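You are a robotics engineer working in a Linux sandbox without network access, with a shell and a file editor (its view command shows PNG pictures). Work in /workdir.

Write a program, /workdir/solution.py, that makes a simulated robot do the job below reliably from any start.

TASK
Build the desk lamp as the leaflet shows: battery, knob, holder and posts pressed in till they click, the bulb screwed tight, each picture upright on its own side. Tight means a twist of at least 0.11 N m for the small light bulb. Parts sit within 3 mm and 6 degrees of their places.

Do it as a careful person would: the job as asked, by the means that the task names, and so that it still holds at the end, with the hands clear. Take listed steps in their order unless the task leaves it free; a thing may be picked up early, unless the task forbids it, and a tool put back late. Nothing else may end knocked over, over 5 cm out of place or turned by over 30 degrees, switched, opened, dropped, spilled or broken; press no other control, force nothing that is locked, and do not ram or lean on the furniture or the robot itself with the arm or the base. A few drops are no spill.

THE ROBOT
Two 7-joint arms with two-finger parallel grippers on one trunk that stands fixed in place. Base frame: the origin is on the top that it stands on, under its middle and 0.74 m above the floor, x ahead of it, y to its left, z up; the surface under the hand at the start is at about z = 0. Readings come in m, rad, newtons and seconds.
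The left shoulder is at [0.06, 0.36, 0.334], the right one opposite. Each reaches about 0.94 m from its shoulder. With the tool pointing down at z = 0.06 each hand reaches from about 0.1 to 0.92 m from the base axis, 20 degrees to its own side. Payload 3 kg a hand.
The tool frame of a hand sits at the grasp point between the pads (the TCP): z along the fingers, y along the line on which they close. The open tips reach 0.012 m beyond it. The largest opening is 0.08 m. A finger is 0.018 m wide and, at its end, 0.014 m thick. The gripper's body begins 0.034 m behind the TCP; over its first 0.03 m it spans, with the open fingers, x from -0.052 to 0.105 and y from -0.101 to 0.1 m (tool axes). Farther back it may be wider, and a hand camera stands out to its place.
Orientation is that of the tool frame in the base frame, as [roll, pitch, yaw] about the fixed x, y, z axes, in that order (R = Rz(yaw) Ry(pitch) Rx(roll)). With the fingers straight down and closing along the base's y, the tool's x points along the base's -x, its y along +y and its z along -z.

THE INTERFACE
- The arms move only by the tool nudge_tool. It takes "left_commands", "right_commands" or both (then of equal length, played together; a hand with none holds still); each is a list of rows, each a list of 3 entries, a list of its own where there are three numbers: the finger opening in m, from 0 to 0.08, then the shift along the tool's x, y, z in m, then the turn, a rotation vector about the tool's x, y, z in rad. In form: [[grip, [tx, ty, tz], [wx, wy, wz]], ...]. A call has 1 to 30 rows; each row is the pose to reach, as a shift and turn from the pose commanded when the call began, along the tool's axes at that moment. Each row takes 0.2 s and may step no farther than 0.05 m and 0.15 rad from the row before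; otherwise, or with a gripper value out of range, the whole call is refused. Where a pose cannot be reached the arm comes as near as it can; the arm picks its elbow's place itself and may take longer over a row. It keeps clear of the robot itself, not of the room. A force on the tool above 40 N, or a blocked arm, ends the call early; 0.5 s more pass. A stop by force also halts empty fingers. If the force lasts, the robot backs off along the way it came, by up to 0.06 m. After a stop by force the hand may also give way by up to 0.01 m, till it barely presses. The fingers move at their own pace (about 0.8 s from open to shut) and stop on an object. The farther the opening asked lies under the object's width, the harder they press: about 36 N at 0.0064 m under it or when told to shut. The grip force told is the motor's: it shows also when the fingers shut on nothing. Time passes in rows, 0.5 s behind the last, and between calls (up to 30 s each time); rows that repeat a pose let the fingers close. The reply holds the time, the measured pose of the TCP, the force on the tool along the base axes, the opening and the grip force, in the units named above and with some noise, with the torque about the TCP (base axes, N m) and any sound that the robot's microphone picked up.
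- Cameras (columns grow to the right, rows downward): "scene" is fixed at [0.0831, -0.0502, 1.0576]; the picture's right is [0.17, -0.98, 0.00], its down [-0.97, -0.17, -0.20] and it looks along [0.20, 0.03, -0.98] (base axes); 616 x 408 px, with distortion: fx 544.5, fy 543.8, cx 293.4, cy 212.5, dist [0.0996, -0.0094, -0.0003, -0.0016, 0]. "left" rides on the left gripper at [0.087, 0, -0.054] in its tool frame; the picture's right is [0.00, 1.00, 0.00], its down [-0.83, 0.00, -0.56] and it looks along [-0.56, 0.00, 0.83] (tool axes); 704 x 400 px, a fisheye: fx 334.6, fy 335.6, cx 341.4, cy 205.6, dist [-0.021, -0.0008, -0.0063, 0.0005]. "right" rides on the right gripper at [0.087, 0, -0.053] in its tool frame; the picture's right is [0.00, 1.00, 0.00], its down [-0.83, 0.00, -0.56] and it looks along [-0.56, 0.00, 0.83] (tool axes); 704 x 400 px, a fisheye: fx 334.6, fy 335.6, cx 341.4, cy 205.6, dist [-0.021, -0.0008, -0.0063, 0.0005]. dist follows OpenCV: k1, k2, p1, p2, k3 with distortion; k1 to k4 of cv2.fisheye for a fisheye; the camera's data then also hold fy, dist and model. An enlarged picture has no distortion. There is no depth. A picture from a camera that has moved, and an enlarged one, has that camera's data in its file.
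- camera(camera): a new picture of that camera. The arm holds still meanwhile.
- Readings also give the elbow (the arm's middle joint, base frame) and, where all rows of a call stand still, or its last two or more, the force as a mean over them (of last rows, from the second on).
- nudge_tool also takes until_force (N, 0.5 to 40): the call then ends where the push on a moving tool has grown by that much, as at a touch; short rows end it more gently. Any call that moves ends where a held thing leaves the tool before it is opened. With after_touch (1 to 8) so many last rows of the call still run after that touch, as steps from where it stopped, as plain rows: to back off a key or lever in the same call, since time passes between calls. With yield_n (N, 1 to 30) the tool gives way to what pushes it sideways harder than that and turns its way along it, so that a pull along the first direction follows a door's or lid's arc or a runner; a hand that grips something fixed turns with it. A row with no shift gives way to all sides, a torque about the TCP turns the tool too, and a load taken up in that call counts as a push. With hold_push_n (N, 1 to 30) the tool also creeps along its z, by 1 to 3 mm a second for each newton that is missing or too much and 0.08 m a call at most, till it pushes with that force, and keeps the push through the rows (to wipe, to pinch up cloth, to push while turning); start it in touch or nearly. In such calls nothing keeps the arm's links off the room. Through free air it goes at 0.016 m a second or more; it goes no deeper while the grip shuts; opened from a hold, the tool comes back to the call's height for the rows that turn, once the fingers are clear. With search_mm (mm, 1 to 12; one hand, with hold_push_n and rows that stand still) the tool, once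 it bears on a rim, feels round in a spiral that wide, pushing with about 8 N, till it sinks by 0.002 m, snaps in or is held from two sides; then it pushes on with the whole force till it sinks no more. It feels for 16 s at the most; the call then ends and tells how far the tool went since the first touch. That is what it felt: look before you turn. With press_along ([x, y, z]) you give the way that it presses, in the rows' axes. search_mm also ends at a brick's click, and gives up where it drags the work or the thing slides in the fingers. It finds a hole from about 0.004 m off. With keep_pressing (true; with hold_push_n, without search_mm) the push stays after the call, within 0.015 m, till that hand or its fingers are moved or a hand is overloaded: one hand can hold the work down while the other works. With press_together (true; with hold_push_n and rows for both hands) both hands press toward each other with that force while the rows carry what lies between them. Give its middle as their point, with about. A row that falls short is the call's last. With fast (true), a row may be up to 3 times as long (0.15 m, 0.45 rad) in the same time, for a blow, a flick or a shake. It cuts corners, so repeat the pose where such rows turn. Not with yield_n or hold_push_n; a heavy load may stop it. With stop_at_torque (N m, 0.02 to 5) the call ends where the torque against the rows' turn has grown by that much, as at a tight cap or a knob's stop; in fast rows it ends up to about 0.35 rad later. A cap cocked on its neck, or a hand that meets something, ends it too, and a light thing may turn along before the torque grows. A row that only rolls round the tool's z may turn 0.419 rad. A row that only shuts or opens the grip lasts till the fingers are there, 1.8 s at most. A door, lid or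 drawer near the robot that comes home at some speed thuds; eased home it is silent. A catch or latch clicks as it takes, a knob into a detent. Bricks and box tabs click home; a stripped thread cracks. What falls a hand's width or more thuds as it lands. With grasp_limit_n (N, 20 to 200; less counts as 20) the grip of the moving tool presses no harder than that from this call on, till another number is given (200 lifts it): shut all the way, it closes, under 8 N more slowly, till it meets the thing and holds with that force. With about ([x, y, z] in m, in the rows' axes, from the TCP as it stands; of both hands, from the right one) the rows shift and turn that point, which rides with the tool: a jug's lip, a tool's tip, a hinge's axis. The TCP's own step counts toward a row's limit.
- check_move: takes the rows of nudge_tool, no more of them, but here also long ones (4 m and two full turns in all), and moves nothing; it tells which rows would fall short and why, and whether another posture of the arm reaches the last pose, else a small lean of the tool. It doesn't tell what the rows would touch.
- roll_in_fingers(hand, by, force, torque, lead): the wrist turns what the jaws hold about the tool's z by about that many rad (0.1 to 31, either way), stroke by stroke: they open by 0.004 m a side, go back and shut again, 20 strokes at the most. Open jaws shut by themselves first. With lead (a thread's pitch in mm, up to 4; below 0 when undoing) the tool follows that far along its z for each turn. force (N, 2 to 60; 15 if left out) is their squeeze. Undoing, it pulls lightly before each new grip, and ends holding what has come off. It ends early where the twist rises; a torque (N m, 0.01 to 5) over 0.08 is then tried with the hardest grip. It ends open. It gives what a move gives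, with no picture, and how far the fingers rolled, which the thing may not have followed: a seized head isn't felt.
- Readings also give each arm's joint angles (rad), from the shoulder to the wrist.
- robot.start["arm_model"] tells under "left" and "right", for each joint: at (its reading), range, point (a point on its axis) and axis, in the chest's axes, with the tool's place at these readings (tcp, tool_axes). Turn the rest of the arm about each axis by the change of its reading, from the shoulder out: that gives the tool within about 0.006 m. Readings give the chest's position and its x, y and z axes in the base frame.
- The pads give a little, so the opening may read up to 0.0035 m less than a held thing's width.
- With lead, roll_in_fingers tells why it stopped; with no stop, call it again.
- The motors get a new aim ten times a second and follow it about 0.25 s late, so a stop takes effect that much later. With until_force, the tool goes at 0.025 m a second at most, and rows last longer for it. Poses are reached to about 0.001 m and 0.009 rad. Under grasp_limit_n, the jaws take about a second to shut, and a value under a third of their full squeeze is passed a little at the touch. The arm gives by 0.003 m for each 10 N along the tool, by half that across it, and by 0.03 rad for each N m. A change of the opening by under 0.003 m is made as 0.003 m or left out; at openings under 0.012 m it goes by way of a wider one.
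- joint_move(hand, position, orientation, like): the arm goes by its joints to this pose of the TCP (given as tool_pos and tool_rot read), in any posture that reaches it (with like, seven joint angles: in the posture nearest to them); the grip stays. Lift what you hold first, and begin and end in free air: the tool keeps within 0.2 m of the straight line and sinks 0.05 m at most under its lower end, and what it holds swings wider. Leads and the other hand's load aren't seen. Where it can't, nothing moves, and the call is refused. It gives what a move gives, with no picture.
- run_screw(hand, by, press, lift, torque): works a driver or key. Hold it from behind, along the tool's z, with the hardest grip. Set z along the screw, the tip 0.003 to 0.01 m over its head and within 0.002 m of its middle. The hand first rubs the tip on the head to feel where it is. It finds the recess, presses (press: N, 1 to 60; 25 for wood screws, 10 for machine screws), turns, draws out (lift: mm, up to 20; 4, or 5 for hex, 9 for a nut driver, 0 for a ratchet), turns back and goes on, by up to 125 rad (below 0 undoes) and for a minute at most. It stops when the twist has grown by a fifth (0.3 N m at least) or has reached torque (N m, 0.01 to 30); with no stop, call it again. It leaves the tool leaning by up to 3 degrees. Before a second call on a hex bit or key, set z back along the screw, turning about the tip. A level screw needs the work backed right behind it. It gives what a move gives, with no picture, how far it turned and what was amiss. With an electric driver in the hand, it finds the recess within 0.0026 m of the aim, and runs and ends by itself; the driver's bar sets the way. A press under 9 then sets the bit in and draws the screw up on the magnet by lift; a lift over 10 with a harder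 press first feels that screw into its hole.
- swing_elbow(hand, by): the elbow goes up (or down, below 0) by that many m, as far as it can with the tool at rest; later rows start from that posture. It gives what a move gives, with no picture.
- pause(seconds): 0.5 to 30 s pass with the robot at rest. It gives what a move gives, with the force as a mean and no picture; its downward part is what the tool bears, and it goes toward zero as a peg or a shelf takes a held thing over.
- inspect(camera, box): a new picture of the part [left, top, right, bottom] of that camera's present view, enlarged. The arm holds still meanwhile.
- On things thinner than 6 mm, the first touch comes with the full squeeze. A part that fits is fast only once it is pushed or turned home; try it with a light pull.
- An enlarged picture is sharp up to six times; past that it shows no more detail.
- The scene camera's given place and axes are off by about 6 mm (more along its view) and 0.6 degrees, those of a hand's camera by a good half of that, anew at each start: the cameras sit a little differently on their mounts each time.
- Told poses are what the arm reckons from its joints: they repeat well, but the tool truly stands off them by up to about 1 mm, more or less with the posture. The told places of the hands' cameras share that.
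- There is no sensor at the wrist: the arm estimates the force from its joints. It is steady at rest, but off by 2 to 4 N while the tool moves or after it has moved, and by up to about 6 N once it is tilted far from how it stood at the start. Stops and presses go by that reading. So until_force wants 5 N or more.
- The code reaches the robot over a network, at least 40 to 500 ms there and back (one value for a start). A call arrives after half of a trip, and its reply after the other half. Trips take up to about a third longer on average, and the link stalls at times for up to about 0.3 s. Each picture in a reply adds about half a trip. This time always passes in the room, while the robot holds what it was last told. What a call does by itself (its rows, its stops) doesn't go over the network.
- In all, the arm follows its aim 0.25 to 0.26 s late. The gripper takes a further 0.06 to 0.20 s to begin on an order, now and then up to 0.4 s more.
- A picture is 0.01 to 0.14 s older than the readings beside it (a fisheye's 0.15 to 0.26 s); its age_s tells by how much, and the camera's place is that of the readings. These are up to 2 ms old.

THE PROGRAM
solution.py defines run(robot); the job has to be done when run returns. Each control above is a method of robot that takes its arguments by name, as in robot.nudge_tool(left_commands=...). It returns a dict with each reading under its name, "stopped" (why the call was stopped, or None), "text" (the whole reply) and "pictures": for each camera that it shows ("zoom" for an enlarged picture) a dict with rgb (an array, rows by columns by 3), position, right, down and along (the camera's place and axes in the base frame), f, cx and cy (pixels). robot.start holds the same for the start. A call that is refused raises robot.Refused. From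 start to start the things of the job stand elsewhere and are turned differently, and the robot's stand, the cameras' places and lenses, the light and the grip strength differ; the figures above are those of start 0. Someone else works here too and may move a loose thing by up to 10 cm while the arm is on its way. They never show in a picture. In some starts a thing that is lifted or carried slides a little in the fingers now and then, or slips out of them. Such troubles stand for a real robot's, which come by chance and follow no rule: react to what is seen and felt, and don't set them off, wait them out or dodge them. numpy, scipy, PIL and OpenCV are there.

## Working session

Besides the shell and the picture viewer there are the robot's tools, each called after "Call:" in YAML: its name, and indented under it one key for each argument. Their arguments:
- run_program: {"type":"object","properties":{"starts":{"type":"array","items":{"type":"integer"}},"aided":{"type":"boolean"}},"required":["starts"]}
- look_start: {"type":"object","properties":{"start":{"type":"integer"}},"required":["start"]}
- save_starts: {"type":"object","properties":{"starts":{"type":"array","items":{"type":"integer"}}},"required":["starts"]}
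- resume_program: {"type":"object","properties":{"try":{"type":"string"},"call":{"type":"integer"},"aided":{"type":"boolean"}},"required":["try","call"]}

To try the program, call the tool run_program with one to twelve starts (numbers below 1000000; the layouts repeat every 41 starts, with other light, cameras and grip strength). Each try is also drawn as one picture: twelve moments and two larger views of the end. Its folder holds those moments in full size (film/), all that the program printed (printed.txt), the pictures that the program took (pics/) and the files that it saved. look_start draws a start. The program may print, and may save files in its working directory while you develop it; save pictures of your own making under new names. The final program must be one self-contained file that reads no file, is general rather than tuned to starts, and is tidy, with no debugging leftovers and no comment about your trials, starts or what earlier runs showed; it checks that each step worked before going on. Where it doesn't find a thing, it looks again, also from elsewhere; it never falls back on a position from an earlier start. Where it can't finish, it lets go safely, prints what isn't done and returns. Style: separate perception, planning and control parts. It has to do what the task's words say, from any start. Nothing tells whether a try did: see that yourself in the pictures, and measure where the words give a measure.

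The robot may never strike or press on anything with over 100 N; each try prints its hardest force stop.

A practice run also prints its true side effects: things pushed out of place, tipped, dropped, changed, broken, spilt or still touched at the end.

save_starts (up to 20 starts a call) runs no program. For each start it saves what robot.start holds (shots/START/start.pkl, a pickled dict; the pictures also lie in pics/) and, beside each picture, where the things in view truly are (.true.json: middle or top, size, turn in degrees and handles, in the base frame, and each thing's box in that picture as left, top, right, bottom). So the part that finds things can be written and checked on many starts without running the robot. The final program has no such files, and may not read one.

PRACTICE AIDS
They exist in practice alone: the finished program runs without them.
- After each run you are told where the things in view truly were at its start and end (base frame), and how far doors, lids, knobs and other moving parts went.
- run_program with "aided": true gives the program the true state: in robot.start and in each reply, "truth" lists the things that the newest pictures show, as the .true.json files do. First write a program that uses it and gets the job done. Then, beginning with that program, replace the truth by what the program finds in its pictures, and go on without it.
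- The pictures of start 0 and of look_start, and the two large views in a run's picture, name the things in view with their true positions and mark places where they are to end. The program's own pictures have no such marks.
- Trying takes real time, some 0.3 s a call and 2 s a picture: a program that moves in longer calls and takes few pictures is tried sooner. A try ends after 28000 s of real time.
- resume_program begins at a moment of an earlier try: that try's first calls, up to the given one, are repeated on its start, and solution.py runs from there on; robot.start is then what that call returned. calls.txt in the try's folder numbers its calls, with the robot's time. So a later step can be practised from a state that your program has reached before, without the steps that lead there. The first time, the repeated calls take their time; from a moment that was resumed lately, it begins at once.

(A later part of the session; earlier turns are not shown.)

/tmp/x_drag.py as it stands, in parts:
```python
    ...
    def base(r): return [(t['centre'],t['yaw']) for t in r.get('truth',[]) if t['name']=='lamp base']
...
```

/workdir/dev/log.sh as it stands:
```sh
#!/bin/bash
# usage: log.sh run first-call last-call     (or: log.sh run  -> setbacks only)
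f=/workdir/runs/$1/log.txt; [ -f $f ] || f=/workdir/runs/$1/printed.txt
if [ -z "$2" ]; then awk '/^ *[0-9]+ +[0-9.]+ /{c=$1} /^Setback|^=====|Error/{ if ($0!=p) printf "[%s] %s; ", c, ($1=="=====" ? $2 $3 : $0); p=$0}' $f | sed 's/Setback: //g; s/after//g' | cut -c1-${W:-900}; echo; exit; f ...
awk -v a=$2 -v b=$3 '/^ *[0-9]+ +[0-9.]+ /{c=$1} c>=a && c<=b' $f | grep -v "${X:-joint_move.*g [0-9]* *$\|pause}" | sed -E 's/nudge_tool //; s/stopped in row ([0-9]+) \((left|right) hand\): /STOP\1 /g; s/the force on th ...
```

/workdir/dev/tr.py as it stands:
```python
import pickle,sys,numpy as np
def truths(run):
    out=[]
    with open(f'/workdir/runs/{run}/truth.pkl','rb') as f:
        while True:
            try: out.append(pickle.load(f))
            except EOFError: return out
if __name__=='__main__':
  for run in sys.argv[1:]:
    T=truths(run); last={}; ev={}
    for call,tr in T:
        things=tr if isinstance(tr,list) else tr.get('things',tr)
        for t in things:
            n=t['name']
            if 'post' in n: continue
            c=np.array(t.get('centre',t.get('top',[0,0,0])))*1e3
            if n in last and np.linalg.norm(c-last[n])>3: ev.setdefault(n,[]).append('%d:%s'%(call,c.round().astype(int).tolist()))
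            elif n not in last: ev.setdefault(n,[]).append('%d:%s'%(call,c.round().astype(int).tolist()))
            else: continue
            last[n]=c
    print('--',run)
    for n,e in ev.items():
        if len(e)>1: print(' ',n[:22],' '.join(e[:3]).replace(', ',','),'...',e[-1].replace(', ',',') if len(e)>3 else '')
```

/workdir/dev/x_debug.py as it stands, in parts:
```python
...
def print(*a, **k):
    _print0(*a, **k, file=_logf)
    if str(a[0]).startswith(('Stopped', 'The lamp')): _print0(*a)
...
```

```bash
cd /workdir/dev; grep -c heard ../runs/022_start0/texts.txt; X='respin\|pause\|joint_move' W=200 ./log.sh 021_start0 74 118; echo; X='respin\|pause\|joint_move' W=200 ./log.sh 021_start9 64 146
```

```text
0
 75 156.5 close_on left [78.4 -183.4 18.7] F [-0.2 2.1 1.6] Mz -0.05 w 60.1 g 0 rows 2 [-0.76 -0.1 34.4 4.5 -2.8 1.7] {'uf': 8.0} 
 76 158.1 close_on left [78.2 -183.3 18.6] F [-0.2 2.1 1.8] Mz -0.06 w 47.6 g 36 rows 1 [-0. 0. -0. -0. 0. -0.] 
 78 160.7 pick left [78.4 -182.8 63.7] F [0.4 1.9 1.2] Mz 0.03 w 47.6 g 36 rows 4 [-9.55 0.0 -43.9 -0. 0. -0. ] 
 81 172.3 travel left [334.9 -51.9 79.8] F [-1.6 2.3 2.7] Mz 0.34 w 47.6 g 36 rows 6 [29.24 -0.3 136.9 0. 0. 0. ] {'uf': 10.0} 
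 fit 94 (call 83) locate BASE match 0.79 moved [0.51 -0.1 0.0 -1.8 3.3 -0.5]
 fit 95 (call 84) gauge BATTERY match 0.70 moved [0.36 0.0 0.1 2.4 -14.4 -0.0]
 85 175.9 line_up left [334.8 -52.1 63.6] F [-0.6 1.1 2.7] Mz 0.17 w 47.6 g 36 rows 1 [3.61 0.0 16.2 -4.6 8.2 4.5] {'uf': 8.0} 
 fit 96 (call 87) locate BASE match 0.76 moved [0.11 0.0 -0.2 -2.7 1.8 0.4]
 fit 97 (call 88) gauge BATTERY match 0.71 moved [0.01 -0.0 0.0 0.6 -1.8 2.6]
 89 179.2 line_up left [334.8 -52.4 55. ] F [-0.7 2.4 1.2] Mz 0.12 w 47.6 g 36 rows 1 [1.76 -0.2 7.9 -2.2 5.8 -8.4] {'uf': 8.0} 
 91 181.4 home_in left [335.7 -51.7 55.7] F [-1.8 0.9 0.8] Mz 0.04 w 47.6 g 36 rows 1 [-0.11 -0.3 0.0 4.1 -1.1 -1.6] 
 92 183.1 home_in left [335.5 -51.9 49.7] F [-0.2 2.3 2.5] Mz 0.17 w 47.6 g 36 rows 5 [1.16 -0.0 5.8 -0. 0. 0. ] 
 94 185.9 home_in left [334.6 -51.8 49.7] F [-1.7 3.4 2.5] Mz 0.15 w 47.6 g 36 rows 5 [-0.08 0.3 0.0 -0. 0. -0. ] 
 96 188.8 home_in left [335.4 -52.3 49.6] F [-1.4 2.4 2.6] Mz 0.13 w 47.6 g 36 rows 5 [0.41 -0.0 -0.0 -0. 0. -0. ] 
 98 191.6 home_in left [335.3 -52.2 49.5] F [-1.5 1.1 2.5] Mz 0.22 w 47.6 g 36 rows 5 [-0.29 0.0 0.0 -0. 0. -0. ] 
 100 194.9 lower left [335.3 -52.4 45.7] F [0. 0.8 4.7] Mz 0.21 w 47.6 g 36 rows 6 [1.36 -0.0 6.8 -0. 0. -0. ] {'uf': 8.0} STOP6 force
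 102 198.5 insert left [335.1 -52.3 43.8] F [-0.7 2.8 6.3] Mz 0.22 w 47.6 g 36 rows 10 [2.72 -0.0 13.3 -0. 0. -0. ] {'uf': 19.2} STOP8 force
 104 200.5 relax left [335.1 -52.3 43.8] F [-0.6 2.7 6.2] Mz 0.20 w 47.6 g 36 rows 1 [-0. -0. -0. 0. 0. 0.] 
 fit 98 (call 106) gauge BATTERY match 0.59 moved [-0.07 -0. -0.1 0.3 16.8 0.7 ]
 107 204.1 let_go left [335.1 -52.2 43.6] F [0.4 1.7 1.7] Mz 0.24 w 58.8 g 0 rows 1 [0. 0. 0. 0. 0. 0.] 
 108 205.4 let_go left [334.3 -51.6 103.1] F [-0.8 2.5 1. ] Mz 0.02 w 58.8 g 0 rows 3 [-12.04 0.3 -58.7 0. 0. 0. ] 
 110 207.4 return_to left [334. -44.7 90.4] F [1.1 1.8 4.7] Mz 0.25 w 58.8 g 0 rows 1 [-2.46 -5.2 13.2 -0. -1. -0.0] 
 111 208.7 press_home left [333.9 -44.8 90.4] F [1. 1.7 4.7] Mz 0.24 w 0.0 g 27 rows 1 [0. 0. 0. 0. -0. 0.] 
 113 212.3 press_home left [333.9 -45.2 56.2] F [-1.2 2.4 3.1] Mz 0.07 w 0.0 g 27 rows 2 [8.04 -0.2 41.2 -0. -1. -0.0] {'uf': 8.0} STOP2 force
 115 216.3 press_home left [333.1 -45.2 51.1] F [0.5 1.3 4. ] Mz 0.22 w 0.0 g 27 rows 10 [3.5 -0.39 19.4 -0. -1. -0.0] {'uf': 36.0} {'heard': 'snap'} STOP10 force
 116 217.6 let_go left [334.1 -43.9 51. ] F [0.5 1.1 2. ] Mz 0.16 w 40.0 g 0 rows 1 [-0. -0. 0. -0. 0. -0.] 
 117 218.6 let_go left [334.5 -43. 100.2] F [1.1 2.8 1. ] Mz -0.08 w 40.0 g 0 rows 2 [-9.62 -0.6 -48.3 -2.4 -4.9 -1.9] 
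 fit 99 (call 119) locate BASE match 0.81 moved [0.26 0.3 0.0 -0.3 1.6 -0.0]
 fit 100 (call 120) confirm BATTERY match 0.75 moved [-0.14 -0.7 0.6 -1.4 1.1 1.5]
===== knob after call 120 cpu 50 real 225

 fit 83 (call 65) read_rack RACK match 0.62 moved [1.35 0.4 0.0 3.6 -0.3 -0.1]
===== battery after call 65 cpu 44 real 157
 70 167.8 travel right [177.6 101.7 74.9] F [-0.2 0.9 -1.3] Mz 0.08 w 80.0 g 0 rows 2 [0.09 0.1 40. -0. 0. 0. ] {'uf': 10.0} 
 71 168.9 shove right [177.9 101.7 75.1] F [-0.2 0.9 -1.4] Mz 0.07 w 80.0 g 0 rows 1 [0. 0. 0. -0. 0. 0.] 
 fit 84 (call 73) locate BASE match 0.84 moved [1.21 1.2 -0.3 2.0 -1.2 2.4]
 74 174.2 shove right [177.8 101.7 16. ] F [-0.9 0.5 0.2] Mz -0.08 w 80.0 g 0 rows 3 [0.34 0.4 59.3 3.2 2.7 1.6 ] {'uf': 8.0} 
 75 181.2 shove right [206.1 18.5 16.7] F [-1.4 3.5 -2. ] Mz -0.12 w 80.0 g 0 rows 30 [-88.38 0. 0. -0. -0. -0. ] {'uf': 20.0} 
 76 183.4 shove right [211.6 -1.4 16.6] F [-1.3 3.4 -1.8] Mz -0.06 w 80.0 g 0 rows 7 [-20.62 -0. 0. -0. -0. -0. ] {'uf': 20.0} 
 77 184.5 shove right [210.2 3.7 16.1] F [-0.3 -1.3 -1.5] Mz -0.02 w 80.0 g 0 rows 1 [6. -0. -0. -0. -0. -0.] 
 78 186.0 shove right [210.1 3.4 76.9] F [1.2 0.4 -2.8] Mz 0.00 w 80.0 g 0 rows 3 [-0.14 -0.1 -60. -0. -0. -0. ] 
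 fit 85 (call 80) locate BASE match 0.83 moved [-1.81 -1.3 -0.0 2.1 -0.2 -8.4]
 81 190.6 travel right [210.1 3.8 95.9] F [-1.2 -1.4 -1.6] Mz -0.13 w 80.0 g 0 rows 1 [-0.05 -0.0 -20. -0. -0. -0. ] 
 84 207.5 travel right [516.5 -296.5 73. ] F [0.3 0.7 1.9] Mz -0.07 w 80.0 g 0 rows 9 [-38.19 0. 216.6 -0. 0. -0. ] {'uf': 10.0} 
 85 208.8 pick right [516.5 -296.5 73.1] F [0.3 0.7 1.9] Mz -0.07 w 60.0 g 0 rows 1 [0. -0. 0. -0. 0. -0.] 
 fit 86 (call 87) locate BATTERY match 0.05 moved [0.18 -0.1 -0.0 -0.0 0.0 4.3]
Setback: the battery isn't where it was
 89 213.5 travel right [516.1 -296.8 213.7] F [0.7 0.4 -2.5] Mz -0.10 w 60.0 g 0 rows 5 [24.31 -0. -137.8 -0. 0. -0. ] 
 107 277.3 travel right [606. -321. 73.2] F [0.5 0.6 -0.9] Mz 0.11 w 60.0 g 0 rows 6 [-24.29 0. 137.8 0. -0. -0. ] {'uf': 10.0} 
 108 278.4 pick right [606. -321.1 73.3] F [0.4 0.7 -0.9] Mz 0.10 w 60.0 g 0 rows 1 [0. 0. 0. 0. -0. -0.] 
 fit 158 (call 110) locate BATTERY match 0.87 moved [0.39 1.1 0.4 0.5 -0.6 -2.0]
 111 282.3 close_on right [602.3 -319.7 48.9] F [1. 0.5 0.4] Mz -0.06 w 38.0 g 0 rows 1 [-0.29 0.8 24.5 -0.5 -1.0 1.2] {'uf': 8.0} 
 113 285.9 close_on right [597.1 -317.3 14.6] F [1.1 2.2 -0.1] Mz 0.00 w 38.0 g 0 rows 2 [0.18 0.7 35.0 -0.5 -3.0 1.2] {'uf': 8.0} 
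 114 287.2 close_on right [597.1 -317.4 14.6] F [0.7 1.6 -0.1] Mz 0.19 w 26.1 g 27 rows 1 [0. 0. 0. 0. 0. -0.] 
 116 290.3 pick right [596. -316.9 59.5] F [-0.4 1.3 -3.8] Mz -0.08 w 26.1 g 27 rows 4 [7.79 0.0 -44.3 0. 0. -0. ] 
 117 292.7 travel right [595.7 -317. 219.7] F [-0.3 1.5 -1.4] Mz -0.09 w 26.1 g 26 rows 6 [27.69 0.1 -157.5 0. 0. -0. ] 
 120 301.0 travel right [135.5 -70.8 78.1] F [1.2 -0.6 -0.1] Mz 0.08 w 26.1 g 27 rows 4 [-13.35 -0.2 78.8 -0. -0. -0. ] {'uf': 10.0} 
 fit 159 (call 122) locate BASE match 0.79 moved [-0.04 0.3 0.0 0.3 0.2 -1.1]
 fit 160 (call 123) gauge BATTERY match 0.85 moved [-0.08 0.2 -0.1 0.1 -4.1 -1.0]
 124 305.8 line_up right [136.3 -71. 59.1] F [0.6 1. -0.2] Mz 0.23 w 26.1 g 27 rows 1 [-3.18 -0.6 18.8 -0.5 4.3 1.2 ] {'uf': 8.0} 
 fit 161 (call 126) locate BASE match 0.78 moved [-0.02 -0.1 0.1 0.3 0.6 -0.1]
 fit 162 (call 127) gauge BATTERY match 0.84 moved [-0.02 0.0 0.0 0.3 0.4 -0.0]
 128 310.1 line_up right [136.2 -70.9 51.3] F [0.1 0. 0.6] Mz 0.07 w 26.1 g 27 rows 1 [-1.51 0.1 7.8 -1.2 3.8 1.3] {'uf': 8.0} 
 130 312.6 home_in right [136.2 -70.9 50.9] F [0.2 1.5 -0.9] Mz 0.02 w 26.1 g 27 rows 1 [-0.1 0.07 -0.2 -1.2 3.8 1.3] 
 131 314.5 home_in right [136.4 -70.9 45.6] F [-0.6 1.4 1.2] Mz -0.04 w 26.1 g 27 rows 5 [-1.03 -0.0 5.9 -0. -0. 0. ] 
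 133 317.7 home_in right [135.6 -70.4 45.4] F [1. 0. 0.3] Mz -0.08 w 26.1 g 27 rows 5 [-0.23 0.1 -0.0 0. 0. -0. ] 
 135 321.0 home_in right [135.9 -71. 44.8] F [-0.1 0.7 -0.1] Mz 0.13 w 26.1 g 27 rows 5 [0.31 -0.2 0.0 0. 0. -0. ] 
 137 324.2 home_in right [136.4 -70.2 45.1] F [0.2 -0.4 0.1] Mz 0.08 w 26.1 g 27 rows 5 [-0.22 -0.1 -0.0 0. 0. -0. ] 
 139 328.0 lower right [136.3 -71.2 40.6] F [0.6 1.1 -0.9] Mz 0.08 w 26.1 g 27 rows 10 [-1.96 0.3 12.8 0. 0. -0. ] {'uf': 8.0} STOP7 force
 141 332.5 insert right [135.8 -70.8 34. ] F [-1.5 0.9 1.5] Mz -0.04 w 26.1 g 27 rows 13 [-3.25 -0.0 18.0 -0. 0. -0. ] {'uf': 32.0} {'heard': 'snap'} STOP12 the force on the tool passed its limit at 4
 143 335.0 relax right [135.8 -70.9 34. ] F [-2.3 0.1 1.1] Mz -0.04 w 25.8 g 27 rows 1 [0.09 0.0 0.0 0. 0. -0. ] 
 144 336.3 let_go right [135.9 -70.9 34. ] F [-0.3 1. -0.3] Mz -0.03 w 37.1 g 0 rows 1 [0. -0. 0. 0. 0. -0.] 
 145 337.8 let_go right [136.2 -71.7 93.5] F [-0.5 0.3 -3.1] Mz 0.05 w 36.8 g 0 rows 3 [10.56 0.0 -59.0 0. 0. -0. ] 
 fit 163 (call 147) locate BASE match 0.82 moved [-0.3 -0.31 -0.0 -0.2 -0.1 3.0]
 fit 164 (call 148) confirm BATTERY match 0.79 moved [0.44 0.4 0.8 -2.0 6.1 -0.7]
===== knob after call 148 cpu 87 real 327
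```

```bash
cd /workdir/dev; X='respin\|pause\|joint_move\|home_in\|travel' W=170 ./log.sh 021_start1 72 142; python3 - <<'E'
import pickle,numpy as np
from tr import truths
for run in ['021_start1']:
    T=truths(run); print(run)
    last=None; base=None
    for call,tr in T:
        for t in tr:
            if 'base' in t['name']: base=t
        for t in tr:
            if 'battery' in t['name'] and 84<call<145:
                a=np.radians(base['yaw']); d=(np.array(t['centre'])-base['centre'])*1e3
                s=(round(d[0]*np.cos(a)+d[1]*np.sin(a)+25,1), round(-d[0]*np.sin(a)+d[1]*np.cos(a)+58,1), t['centre'][2], t['yaw']-base['yaw'], t['tilt'])
                if s!=last: print(call,s,end='; ')
                last=s
E
```

```text
 72 156.4 pick right [247. 192.5 74.1] F [2.3 0.6 -1. ] Mz 0.03 w 60.1 g 0 rows 1 [-0. -0. 0. -0. 0. -0.] 
 fit 91 (call 74) locate BATTERY match 0.74 moved [2.01 -1.1 -0.0 0.3 2.6 0.7]
 75 159.6 close_on right [250.1 191.4 48.8] F [2.9 -0.5 1.1] Mz 0.12 w 38.0 g 0 rows 2 [2.62 0.1 25.0 0.9 -0.6 2.9] {'uf': 8.0} 
 77 162.9 close_on right [249.5 191.9 14. ] F [2.4 -0.4 -1.2] Mz -0.03 w 38.0 g 0 rows 2 [-0.59 -0.0 34.9 0.8 -0.5 -6.0] {'uf': 8.0} 
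 78 163.9 close_on right [249.4 191.8 14. ] F [2.3 -0.5 -1.3] Mz -0.03 w 25.8 g 32 rows 1 [-0. 0. 0. 0. -0. 0.] 
 80 166.6 pick right [249.2 191.8 59.1] F [2.8 -2. -1.9] Mz -0.10 w 25.8 g 32 rows 4 [-0.12 0.0 -45. 0. -0. 0. ] 
 fit 92 (call 85) locate BASE match 0.86 moved [-1.36 1.1 0.0 -0.4 0.7 -6.0]
 fit 93 (call 86) gauge BATTERY match 0.81 moved [-0.21 -0.0 2.7 2.6 182.9 -9.8]
 fit 94 (call 91) locate BASE match 0.84 moved [0.12 -0.0 0.1 -1.1 0.6 1.3]
 fit 95 (call 92) gauge BATTERY match 0.86 moved [-0. -0.02 -0.0 0.7 0.7 2.0]
 93 192.4 line_up right [324.6 60.3 61.7] F [0.5 -1.4 0. ] Mz 0.16 w 25.8 g 32 rows 1 [3.04 -0.4 18.6 0.7 -4.0 -1.2] {'uf': 8.0} 
 fit 96 (call 95) locate BASE match 0.82 moved [0.21 -0.0 0.0 -0.7 0.9 0.0]
 fit 97 (call 96) gauge BATTERY match 0.85 moved [-0.01 0. 0.0 0.4 0.3 0.7]
 97 195.7 line_up right [324.3 59.8 54. ] F [0.7 0.4 -1.6] Mz 0.06 w 25.8 g 32 rows 1 [1.99 -0.1 7.9 0.0 4.1 -1.8] {'uf': 8.0} 
 102 203.1 lower right [325.3 60.2 41.4] F [-0.8 -3.4 3. ] Mz -0.01 w 25.8 g 32 rows 10 [2.36 -0.0 12.7 -0. -0. 0. ] {'uf': 8.0} STOP8 force
 104 207.2 insert right [325.3 60.4 39.6] F [0.5 -1.7 3.7] Mz 0.08 w 25.6 g 32 rows 12 [3.01 -0.1 16.5 -0. -0. 0. ] {'uf': 32.0} STOP12 the force on the tool passed its l
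 106 209.3 relax right [325.3 60.5 39.6] F [0.2 -1.7 3.9] Mz 0.04 w 25.8 g 32 rows 1 [-0.1 -0.02 0.0 2. -0. -0. ] 
 fit 98 (call 108) gauge BATTERY match 0.68 moved [-0.77 0.1 -4.1 -3.8 103.6 1.8]
 109 213.2 let_go right [325.4 60.4 39.5] F [0.9 0. -0.4] Mz -0.01 w 36.7 g 0 rows 1 [0. -0. 0. 0. -0. 0.] 
 110 214.5 let_go right [324.9 61.2 99. ] F [1.3 1. -3. ] Mz -0.07 w 36.7 g 0 rows 3 [-11.15 0.0 -58.9 0. -0. 0. ] 
 112 216.6 return_to right [329. 67.3 90.1] F [0. -1. -0.7] Mz 0.04 w 36.7 g 0 rows 1 [-4.49 -4.6 9. -0.8 -7. 1.9] 
 113 217.8 press_home right [329. 67.3 90.2] F [0.1 -0.9 -0.7] Mz 0.05 w 0.0 g 24 rows 1 [0. 0. 0. -0. -0. 0.] 
 115 221.5 press_home right [328.3 68. 53. ] F [2.1 0.6 -1.8] Mz 0.06 w 0.0 g 25 rows 2 [7.19 0.3 41.1 -1.6 1. 1.9] {'uf': 8.0} STOP2 force
 117 225.1 press_home right [328.7 68.4 53. ] F [0.3 -0.8 1.9] Mz 0.09 w 0.0 g 24 rows 9 [3.29 -0.4 16.2 -1.6 1. 1.9] {'uf': 36.0} STOP9 force
 118 226.3 let_go right [328.6 68.4 52.9] F [0.4 -1. 0. ] Mz 0.08 w 39.9 g 0 rows 1 [0. -0. 0. -0. 0. -0.] 
 119 227.4 let_go right [328.6 67.6 100.3] F [1. -1.4 -1.9] Mz -0.20 w 39.9 g 0 rows 2 [-8.32 0.4 -46.7 3.6 0.0 -1.9] 
 fit 99 (call 121) locate BASE match 0.83 moved [-0.03 0.9 0.2 -1.2 1.3 3.9]
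 fit 100 (call 122) confirm BATTERY match 0.40 moved [0.04 0.0 2.5 -0.8 -37.3 -7.6]
 123 230.2 return_to right [328.2 69. 91.5] F [0.1 -1.1 -1.7] Mz -0.09 w 39.9 g 0 rows 1 [0.32 -0.2 9.3 3.6 1.0 -1.9] 
 124 231.5 press_home right [328.2 69.7 90.7] F [0.9 -2.2 -1.9] Mz -0.09 w 0.0 g 25 rows 1 [0. 0. 0. 0. 0. 0.] 
 126 235.3 press_home right [328.9 68.7 52.9] F [1.9 -3.3 2.3] Mz 0.03 w 0.0 g 25 rows 2 [8.49 -0.0 41.2 -5.1 0. 0. ] {'uf': 8.0} STOP2 force
 128 239.1 press_home right [329.1 69. 52.9] F [0.3 -1.2 2.5] Mz -0.03 w 0.0 g 25 rows 9 [2.75 0.2 16.1 -2.5 0. -1.9] {'uf': 36.0} STOP9 force
 129 240.4 let_go right [329. 69. 52.8] F [0.7 -0.2 -0.9] Mz -0.04 w 39.9 g 0 rows 1 [0. -0. 0. 0. 0. 0.] 
 130 241.4 let_go right [328.3 69.5 100.2] F [0.5 -2.7 -2.7] Mz -0.17 w 39.9 g 0 rows 2 [-8.91 0.5 -46.8 -1. -2. -0. ] 
 fit 101 (call 132) locate BASE match 0.78 moved [-0.32 0.4 0.2 -0.8 1.0 0.7]
 fit 102 (call 133) confirm BATTERY match 0.39 moved [0.04 0.2 2.6 -4.1 -34.8 3.2]
 134 244.3 return_to right [328. 69.6 90.5] F [0.9 -1.4 -0.5] Mz 0.09 w 39.9 g 0 rows 1 [1.95 0.2 9.2 6.1 1.9 5.9 ] 
 135 245.5 press_home right [328. 69.6 90.6] F [0.9 -1.3 -0.6] Mz 0.09 w 0.0 g 25 rows 1 [0. 0. -0. -0. 0. -0.] 
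 137 249.2 press_home right [328.5 68.9 52.9] F [0.9 -2.4 0.6] Mz -0.13 w 0.0 g 25 rows 2 [7.99 -0.1 41.1 -3.5 1. -1.9] {'uf': 8.0} STOP2 force
 139 253.0 press_home right [329. 69.4 52.8] F [1.8 -0.5 1.6] Mz -0.06 w 0.0 g 25 rows 9 [2.45 0.0 16.0 -3.5 1. -1.9] {'uf': 36.0} STOP9 force
 140 254.4 let_go right [329. 69.4 52.8] F [1.6 -0.7 -0.7] Mz -0.09 w 39.9 g 0 rows 1 [-0. 0. 0. 0. -0. 0.] 
 141 255.5 let_go right [327.5 69.9 100.5] F [2.3 -1.2 -1.7] Mz -0.23 w 39.9 g 0 rows 2 [-8.85 1. -47.0 3.6 -4.9 -1.9] 
 fit 103 (call 143) locate BASE match 0.82 moved [0.18 -0.1 -0.0 -0.9 0.5 -0.3]
 fit 104 (call 144) confirm BATTERY match 0.39 moved [0.09 0.2 2.6 -4.3 -34.3 0.4]
Setback: the battery stands proud
021_start1
85 (np.float64(-1.5), np.float64(-0.6), 0.071, 1.0, 0); 86 (np.float64(-1.5), np.float64(-0.6), 0.07, 1.0, 0); 87 (np.float64(-1.5), np.float64(-0.6), 0.21, 1.0, 0); 88 (np.float64(-0.2), np.float64(1.2), 0.215, 0.0, 10); 89 (np.float64(-1.2), np.float64(1.4), 0.075, 0.0, 10); 90 (np.float64(-0.2), np.float64(1.2), 0.075, 0.0, 10); 93 (np.float64(-0.3), np.float64(0.3), 0.056, 0.0, 11); 94 (np.float64(-0.2), np.float64(1.2), 0.057, 0.0, 11); 95 (np.float64(-0.2), np.float64(1.2), 0.056, 0.0, 11); 97 (np.float64(-0.2), np.float64(1.2), 0.048, 0.0, 11); 98 (np.float64(-0.3), np.float64(0.3), 0.049, 0.0, 11); 99 (np.float64(-0.3), np.float64(0.3), 0.048, 0.0, 10); 100 (np.float64(-0.2), np.float64(1.2), 0.042, 0.0, 10); 101 (np.float64(-0.3), np.float64(0.3), 0.042, 0.0, 10); 102 (np.float64(-1.5), np.float64(-0.6), 0.036, 0.0, 10); 104 (np.float64(-1.5), np.float64(-0.6), 0.036, 0.0, 12); 109 (np.float64(3.6), np.float64(-0.4), 0.031, 0.0, 5); 117 (np.float64(3.4), np.float64(-1.4), 0.031, 0.0, 5); 118 (np.float64(3.6), np.float64(-0.4), 0.031, -1.0, 5); 129 (np.float64(3.6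), np.float64(-0.4), 0.031, 0.0, 5); 139 (np.float64(3.8), np.float64(0.6), 0.031, 0.0, 5); 
```

```bash
cd /workdir/dev; cat t_plan.py; cat cmp.py; cat ed.py; sed -n 1,40p dw.py; X='respin\|pause' W=170 ./log.sh 021_start1 353 417
```

```text
import pickle,json,sys,time
for _f in ['p0_geo','p1_shapes','p2_kit','p3_vision','p4_find','p5_plan','p6_moves']: exec(open(f'/workdir/dev/{_f}.py').read())
np.set_printoptions(precision=2,suppress=True,linewidth=170)
def tpose(t,z=0): return flat_pose(*t['centre'][:2],math.radians(t['yaw']),z)
def make(s,rng):
    st=pickle.load(open(f'/workdir/shots/{s}/start.pkl','rb')); T={}
    for c in ('scene','left','right'):
        for t in json.load(open(f'/workdir/shots/{s}/pics/000_{c}.true.json'))['things']: T[t['name']+(str(t['centre']) if 'post' in t['name'] else '')]=t
    import os
    f=f'/workdir/runs/008_start{s}/views.pkl'
    if os.path.exists(f): T.update(pickle.load(open(f,'rb'))[1])
    C={h:Chain(st,h) for h in HANDS}; W=World([c.shoulder for c in C.values()])
    def add(n,S,key,rest=np.eye(4),yaw=None):
        if key not in T: print('missing',key,end=' '); return
        t=T[key]; P=turn(z=math.radians(t['yaw']) if yaw is None else yaw)@rest
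        W.put(n,Thing(S,shift(*(np.array(t['centre'])-apply(P,S.middle))[:2])@P))
    add('base',BASE,'lamp base'); add('stand',STAND,'lamp parts stand'); add('battery',BATTERY,'lamp battery'); add('knob',KNOB,'dimmer knob'); add('roof',ROOF,'lamp roof')
    add('holder',HOLDER,'bulb holder',STANCES[HOLDER][0],rng.uniform(0,6.28)); add('bulb',BULB,'small light bulb',STANCES[BULB][0],rng.uniform(0,6.28))
    if 'stand' in W.things:
        for n,p in zip(POST_NAMES,STAND_PLACES): W.put(n,Thing(POST,W.things['stand'].pose@shift(*np.array(p)*MM)),'stand')
    else:
        for n,t in zip(POST_NAMES,[t for k,t in T.items() if 'post' in k]): W.put(n,Thing(POST,tpose(t,.018)),'stand')
    ps={n:t for n in PANELS for k,t in T.items() if n in k}
    for n,t in ps.items(): W.put(n,Thing(PANELS[n],tpose(t,.004)),'rack')
    if len(ps)==4: W.put('rack',Thing(RACK,flat_pose(*np.mean([t['centre'][:2] for t in ps.values()],0),math.radians(t['yaw']))))
    t=T['lamp leaflet']; W.put('leaflet',Thing(LEAFLET,tpose(t)@shift(0,-.093,.006)@turn(x=math.pi/3)))
    return W,Tactics(Planner(W,C))
if __name__=='__main__':
  for s in eval(sys.argv[1]):
    W,K=make(s,np.random.default_rng(s)); line=[]; t0=time.time()
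    for part in STEPS:
        if part.name not in W.things: continue
        fin=K.final_grasps(part); txt=part.name[:6]+':'
        for it in range(3):
            c=K.pick(part,W.things[part.name].pose,fin); r,ch=c.reach,c.changes
            if r is None:
                sh=K.shove(part)
                if sh is None: txt+='NOPICK'; break
                txt+='PUSH%s'%(sh[1][:2]*1e3).round(); W.move('base',shift(*sh[1])@W.things['base'].pose); fin=K.final_grasps(part); continue
            txt+='%s%.1f'%(r.hand[0],r.cost)+('/%d°'%math.degrees(lean_of(r.tool@FINGERS_DOWN)) if lean_of(r.tool@FINGERS_DOWN)>.05 else '')
            W.take(part.name); h,g=r.hand,r.grasp
            if ch==2:
                p=K.resting_place(part,h,g,fin)
                if p is None: txt+='NOREST'; break
                W.put(part.name,Thing(part.shape,p.pose)); txt+='_'; continue
            if ch==1:
                m=K.meeting(part,h,g,fin)
                if m is None: txt+='NOMEET'; break
                txt+='(z%d,%.2f,%.1f)'%(g.pose[2,3]*1e3,m[1].tool[2,3],m[0].cost+m[1].cost); h,g=m[1].hand,m[1].grasp
            se=cheapest(K.seatings(part,h,[g])); txt+='>%.1f'%se.cost; break
        W.put(part.name,Thing(part.shape,W.things['base'].pose@part.seats[0]),'base'); line.append(txt)
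    print(s,' '.join(line),'%.0fs'%(time.time()-t0),flush=True)
# usage: cmp.py run first-fit last-fit   -> fitted pose against the truth
import sys; a=sys.argv; sys.argv=['x']
exec(open('/workdir/dev/dw.py').read().split("if __name__")[0])
from tr import truths
NAMES={'BASE':'lamp base','HOLDER':'bulb holder','BULB':'small light bulb','BATTERY':'lamp battery','KNOB':'dimmer knob','ROOF':'lamp roof','POST':'corner post','tree':'green tree panel','rocket':'blue rocket panel','star':'yellow star panel','heart':'red heart panel','RACK':'panel stand'}
def cmp(run,lo,hi,only=None):
    F=fits(run); T=dict(truths(run))
    for n in range(lo,hi+1):
        if n not in F: continue
        o=F[n]; s=o['shape'] if isinstance(o['shape'],str) else 'BASE'
        if s not in NAMES or (only and o['who'] not in only): continue
        tr=T.get(o['call']); tr=[] if tr is None else tr if isinstance(tr,list) else tr.get('things',tr)
        S=_shape(s); mid=apply(o['pose'],S.middle)
        c=[t for t in tr if t['name']==NAMES[s]]
        if not c: print(n,o['call'],o['who'],s,'no truth'); continue
        t=min(c,key=lambda t:np.linalg.norm(np.array(t['centre'])-mid))
        print(n,o['call'],o['who'],s,'%.2f'%o['match'],'err',(mid-t['centre'])*1e3,'yaw %.1f true %.1f'%(math.degrees(yaw_of(o['pose'])),t['yaw']),'lean %.1f'%math.degrees(lean_of(o['pose'])), {k:v for k,v in t.items() if k not in('name','centre','yaw','box','size')} if len(a)>4 else '')
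if __name__=='__main__': cmp(a[1],int(a[2]),int(a[3]))
def sub(f,*pairs):
    s=open('/workdir/dev/'+f).read()
    for a,b in pairs:
        assert s.count(a)==1,(f,a,s.count(a))
        s=s.replace(a,b)
    open('/workdir/dev/'+f,'w').write(s)
def cut(f,first,last,new):
    """replace from the text `first` up to (not including) the text `last` (None: the end)"""
    s=open('/workdir/dev/'+f).read()
    assert s.count(first)==1,(f,first,s.count(first))
    a=s.index(first); b=len(s) if last is None else s.index(last,a+1)
    open('/workdir/dev/'+f,'w').write(s[:a]+new+s[b:])
import pickle,json,sys,time,glob
for _f in ['p0_geo','p1_shapes','p2_kit','p3_vision','p4_find','p5_plan','p6_moves']: exec(open(f'/workdir/dev/{_f}.py').read())
np.set_printoptions(precision=2,suppress=True,linewidth=170)
def _shape(n): return Shape(*[globals()[t](p/MM,c,tr) for t,p,c,tr in n]) if isinstance(n,list) else PANELS[n] if n in PANELS else globals()[n]
def state(path):
    st=pickle.load(open(path,'rb')); C={h:Chain(st['start'],h) for h in HANDS}; W=World([c.shoulder for c in C.values()])
    for n,(s,p) in st['things'].items(): W.put(n,Thing(_shape(s),p),st['carriers'][n])
    W.right_wall=st['wall']; return W,Tactics(Planner(W,C))
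def plot(W,balls=None,f='/workdir/tmp/a.png',k=800):
    im=np.full((int(.9*k),int(1.3*k),3),255,'u1'); px=lambda p:np.c_[(.65-p[:,1])*k,(.82-p[:,0])*k].astype(np.int32)
    for P,b in W.boxes()[2:]:
        c=apply(P,b); cv2.polylines(im,[cv2.convexHull(px(c))],True,(0,0,0) if c[:,2].max()>.05 else (0,140,0),1)
    for n,t in W.things.items(): cv2.putText(im,n,tuple(px(t.middle[None])[0].tolist()),0,.35,(200,0,0))
    if balls is not None:
        for b in balls: cv2.circle(im,tuple(px(b[None,:3])[0].tolist()),int(b[3]*k),(0,0,255),1)
    if f: cv2.imwrite(f,im)
    return im
PART={p.name:p for p in STEPS}
def fits(run):
    out=[]
    with open(f'/workdir/runs/{run}/fits.pkl','rb') as f:
        while True:
            try: out.append(pickle.load(f))
            except EOFError: return {o['n']:o for o in out}
def fview(o):
    return View(dict(rgb=cv2.imdecode(o['jpg'],1),f=o['f'],cx=o['c'][0],cy=o['c'][1]),o['cam'],o['balance'],[Thing(_shape(n),p) for n,p in o['hands']])
def fblock(o): return [Thing(_shape(n),p) for n,p in o['blockers']]
def G(im,gam=.55): return (255*(im[...,::-1]/255.)**gam).astype('u1')
def draw(v,items,im=None):
    im=G(v.rgb).copy() if im is None else im
    for shape,pose,b in items:
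        L=outline(v,shape,inv(v.pose)@pose,b,500)
        for p,r in zip(L.pixels,L.rim): cv2.circle(im,tuple((p*16).round().astype(int)),14,(0,255,255) if r else (255,0,255),-1,cv2.LINE_AA,4)
    return im
def tile(ims,cols,w=None):
    if w: ims=[cv2.resize(i,(w,int(w*i.shape[0]/i.shape[1])),interpolation=cv2.INTER_AREA) for i in ims]
    H=max(i.shape[0] for i in ims); Wd=max(i.shape[1] for i in ims); ims=[np.pad(i,((0,H-i.shape[0]),(0,Wd-i.shape[1]),(0,0))) for i in ims]
    while len(ims)%cols: ims.append(ims[0]*0)
    cv2.imwrite('/workdir/tmp/a.png',np.vstack([np.hstack(ims[i:i+cols]) for i in range(0,len(ims),cols)]))
def show(run,ns,cols=3,w=520):
 fit 206 (call 354) locate BASE match 0.83 moved [0.45 -1.5 0.1 -1.1 1.2 -15.0]
 fit 207 (call 355) confirm HOLDER match 0.67 moved [0.09 -0.0 0.3 7.1 1.8 -0.1]
===== bulb after call 355 cpu 117 real 609
 356 607.5 travel right [247.2 77.1 208.4] F [3. 0.2 -2.3] Mz -0.23 w 39.9 g 0 rows 4 [-0.7 -0.56 -100. 0. 0. 0. ] 
 357 609.2 travel right joint_move [306.2 -122.3 203.5] F [0.1 0.2 -3.3] Mz 0.01 w 39.9 g 0 
 358 610.8 travel right joint_move [265.2 -215.9 237.6] F [-1.8 -2.2 -0.3] Mz -0.47 w 39.9 g 0 
 359 613.8 travel right joint_move [329.9 -342.4 469.9] F [1.6 -0.5 -4.1] Mz -0.15 w 39.9 g 0 
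 360 615.8 travel left joint_move [450.4 227.8 390.8] F [-0.6 1.3 0.4] Mz 0.27 w 37.8 g 0 
 361 617.8 travel left joint_move [498.4 89.8 211.6] F [-0.8 2.1 0.5] Mz 0.38 w 37.8 g 0 
 362 624.0 travel left [498.8 90. 71.8] F [-1.4 0.3 1. ] Mz 0.42 w 37.8 g 0 rows 6 [-65.66 -23.9 121.3 -0. -0. 0. ] {'uf': 10.0} 
 363 625.1 pick left [498.2 90.8 71.9] F [-1.5 0.2 0.9] Mz 0.36 w 59.6 g 0 rows 1 [0. -0. 0. -0. -0. 0.] 
 fit 208 (call 365) locate BULB match 0.80 moved [0.72 -0.7 -0.2 0.2 -0.9 8.1]
 366 628.2 close_on left [486.9 89.3 50.5] F [0.2 2. 0.8] Mz 0.40 w 45.8 g 0 rows 1 [-0.44 -1.1 24.5 0.5 -0.5 -6.4] {'uf': 8.0} 
 368 631.8 close_on left [469.9 87.8 21.6] F [-1.2 2.1 2. ] Mz 0.42 w 45.8 g 0 rows 2 [-0.02 -0.0 35.7 0.5 -0.5 -6.4] {'uf': 8.0} STOP2 force
 369 632.9 close_on left [489.9 89.4 55.8] F [-2.6 -0.1 -1.8] Mz 0.20 w 45.8 g 0 rows 2 [0. -0. -40. 0. -0. 0.] 
Setback: the bulb or something else was in the fingers' way
 370 634.9 travel left [489.8 88.7 215.7] F [-0.4 0.8 -2.4] Mz 0.13 w 45.8 g 0 rows 6 [74.88 27.7 -138.6 0. -0. 0. ] 
 371 636.9 travel left joint_move [446.5 227.9 390.2] F [-1.7 0.8 -0.3] Mz 0.03 w 45.8 g 0 
 372 638.9 travel left joint_move [329.9 341.8 470.2] F [-0.6 -0.3 0.4] Mz 0.06 w 45.8 g 0 
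 373 640.7 travel right joint_move [369.1 -249.3 456.1] F [0.3 0.8 -1.1] Mz 0.05 w 39.9 g 0 
 376 643.8 travel right joint_move [377. -49.1 454.4] F [0.9 -1.3 -0.7] Mz -0.27 w 39.9 g 0 
 379 647.2 travel right joint_move [318.5 -254.2 474.7] F [2.4 1.8 -2.6] Mz -0.18 w 39.9 g 0 
 380 649.4 travel right joint_move [329.9 -342.2 470.3] F [1.6 0.5 -1.5] Mz 0.10 w 39.9 g 0 
 381 651.4 travel left joint_move [380.8 99.8 447.6] F [-1. 1. 0.] Mz 0.18 w 45.8 g 0 
 384 654.5 travel left joint_move [370.6 330.9 448.7] F [-2.1 0. -0.7] Mz 0.25 w 45.8 g 0 
 387 687.9 travel left joint_move [498.1 90.3 212.3] F [-1.4 2.6 0.6] Mz 0.43 w 45.8 g 0 
 388 694.1 travel left [497.8 90.1 71.9] F [-1.1 -0.4 1.2] Mz 0.37 w 45.8 g 0 rows 6 [-65.66 23.9 121.3 -0. -0. -0. ] {'uf': 10.0} 
 389 695.2 pick left [497.7 90.5 71.9] F [-1.4 -0.1 1.3] Mz 0.38 w 59.6 g 0 rows 1 [-0. 0. 0. -0. -0. -0.] 
 fit 209 (call 391) locate BULB match 0.80 moved [0.8 -0.52 -0.3 -0.0 -0.8 11.1]
 392 698.5 close_on left [486.9 89.2 50.9] F [-1. 0.3 0.7] Mz 0.19 w 45.8 g 0 rows 1 [-1.25 -0.0 24.5 5.3 -0.2 -13.0] {'uf': 8.0} 
 394 701.7 close_on left [470.5 88.6 21.3] F [1.5 1.7 5.4] Mz 0.28 w 46.0 g 0 rows 2 [0.01 0.5 35.7 -3.9 1.2 4.6] {'uf': 8.0} 
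 395 702.8 close_on left [470. 88.8 20. ] F [-1. 1.4 5. ] Mz 0.42 w 33.4 g 33 rows 1 [0. 0. 0. 0. 0. -0.] 
 397 705.4 pick left [469.1 89.1 63.9] F [-1.9 1.8 -0.9] Mz 0.24 w 33.4 g 32 rows 4 [21.07 -7.6 -39.0 0. 0. -0. ] 
 398 708.4 travel left [469.4 88.4 223.9] F [-1.1 1.8 -1.3] Mz 0.16 w 33.2 g 32 rows 6 [74.92 -27.2 -138.7 0. 0. -0. ] 
 399 710.7 travel left joint_move [460.3 113.1 226.7] F [-0.7 0.1 -0.1] Mz -0.24 w 33.2 g 32 
 400 712.2 travel left [460.5 112.8 206.4] F [-2.6 1. 0.7] Mz 0.28 w 33.2 g 32 rows 1 [-14.87 5.5 12.1 -0. 0. -0. ] {'uf': 10.0} 
 402 714.7 hand_over left [459.4 64.8 171.1] F [-1.9 1.9 -0.5] Mz -0.03 w 33.2 g 32 rows 3 [0.48 0.2 59.8 0.1 2.5 -0.2] 
 403 716.7 travel right joint_move [432.2 -109.5 390.6] F [-0.8 -3.4 -0.5] Mz -0.16 w 39.9 g 0 
 404 718.6 travel right joint_move [459.7 12.1 206.5] F [-4.8 -5.2 1.2] Mz -0.51 w 39.9 g 0 
 405 719.7 hand_over right [459.8 12.2 206.6] F [-4.5 -4.2 0. ] Mz -0.39 w 60.1 g 0 rows 1 [-0. -0. 0. -0. 0. -0.] 
 fit 210 (call 407) gauge BULB match 0.73 moved [-0.67 -0.2 0.5 2.7 83.3 0.4]
 fit 211 (call 408) taker BULB match 0.69 moved [-0.13 0.7 -0.5 -0.7 2.0 -0.3]
 409 724.1 close_on right [458.7 34.5 193.7] F [-2.4 -4.3 -1. ] Mz -0.24 w 46.0 g 0 rows 2 [2.77 2.5 25.6 68.4 -42.4 23.3] {'uf': 8.0} 
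 411 727.3 close_on right [460.5 58.9 172.5] F [-4. -6.1 4.7] Mz -0.15 w 46.0 g 0 rows 2 [-0.07 0.4 35.1 -1.4 -4.1 0.7 ] {'uf': 8.0} 
 412 733.0 close_on right [459.7 60. 171.7] F [-1.3 -8.1 3.1] Mz -0.04 w 34.9 g 32 rows 1 [-0. 0. -0. -0. -0. 0.] 
 414 736.0 let_go left [459.4 66.6 169.7] F [-2.3 1.4 -1. ] Mz 0.09 w 44.1 g 0 rows 1 [-0. -0. 0. -0. -0. -0.] 
 415 737.4 let_go left [453.3 88.3 187.3] F [-1.8 -1.3 -0.9] Mz 0.02 w 44.1 g 1 rows 3 [0. 0. -60. -0. -0. -0.] STOP3 the force on the tool passed its limit at 53 N (the 
Setback: STOP3 the force on the tool passed its limit at 53 N (the readings are from after the stop) (hand on the other arm); the commanded pose is now the measured one
 416 739.6 travel left joint_move [461.8 101.3 204.8] F [1. 6.2 2. ] Mz -0.02 w 45.4 g 4 stopped (left hand): the force on the tool passed its limit at 40 N (the readings
Setback: stopped (left hand): the force on the tool passed its limit at 40 N (the readings are from after the stop); the commanded pose is now the measured one
 417 742.0 travel right joint_move [450.4 -75.7 399.8] F [-2.2 -2.4 -1.8] Mz -0.24 w 33.2 g 32 
```

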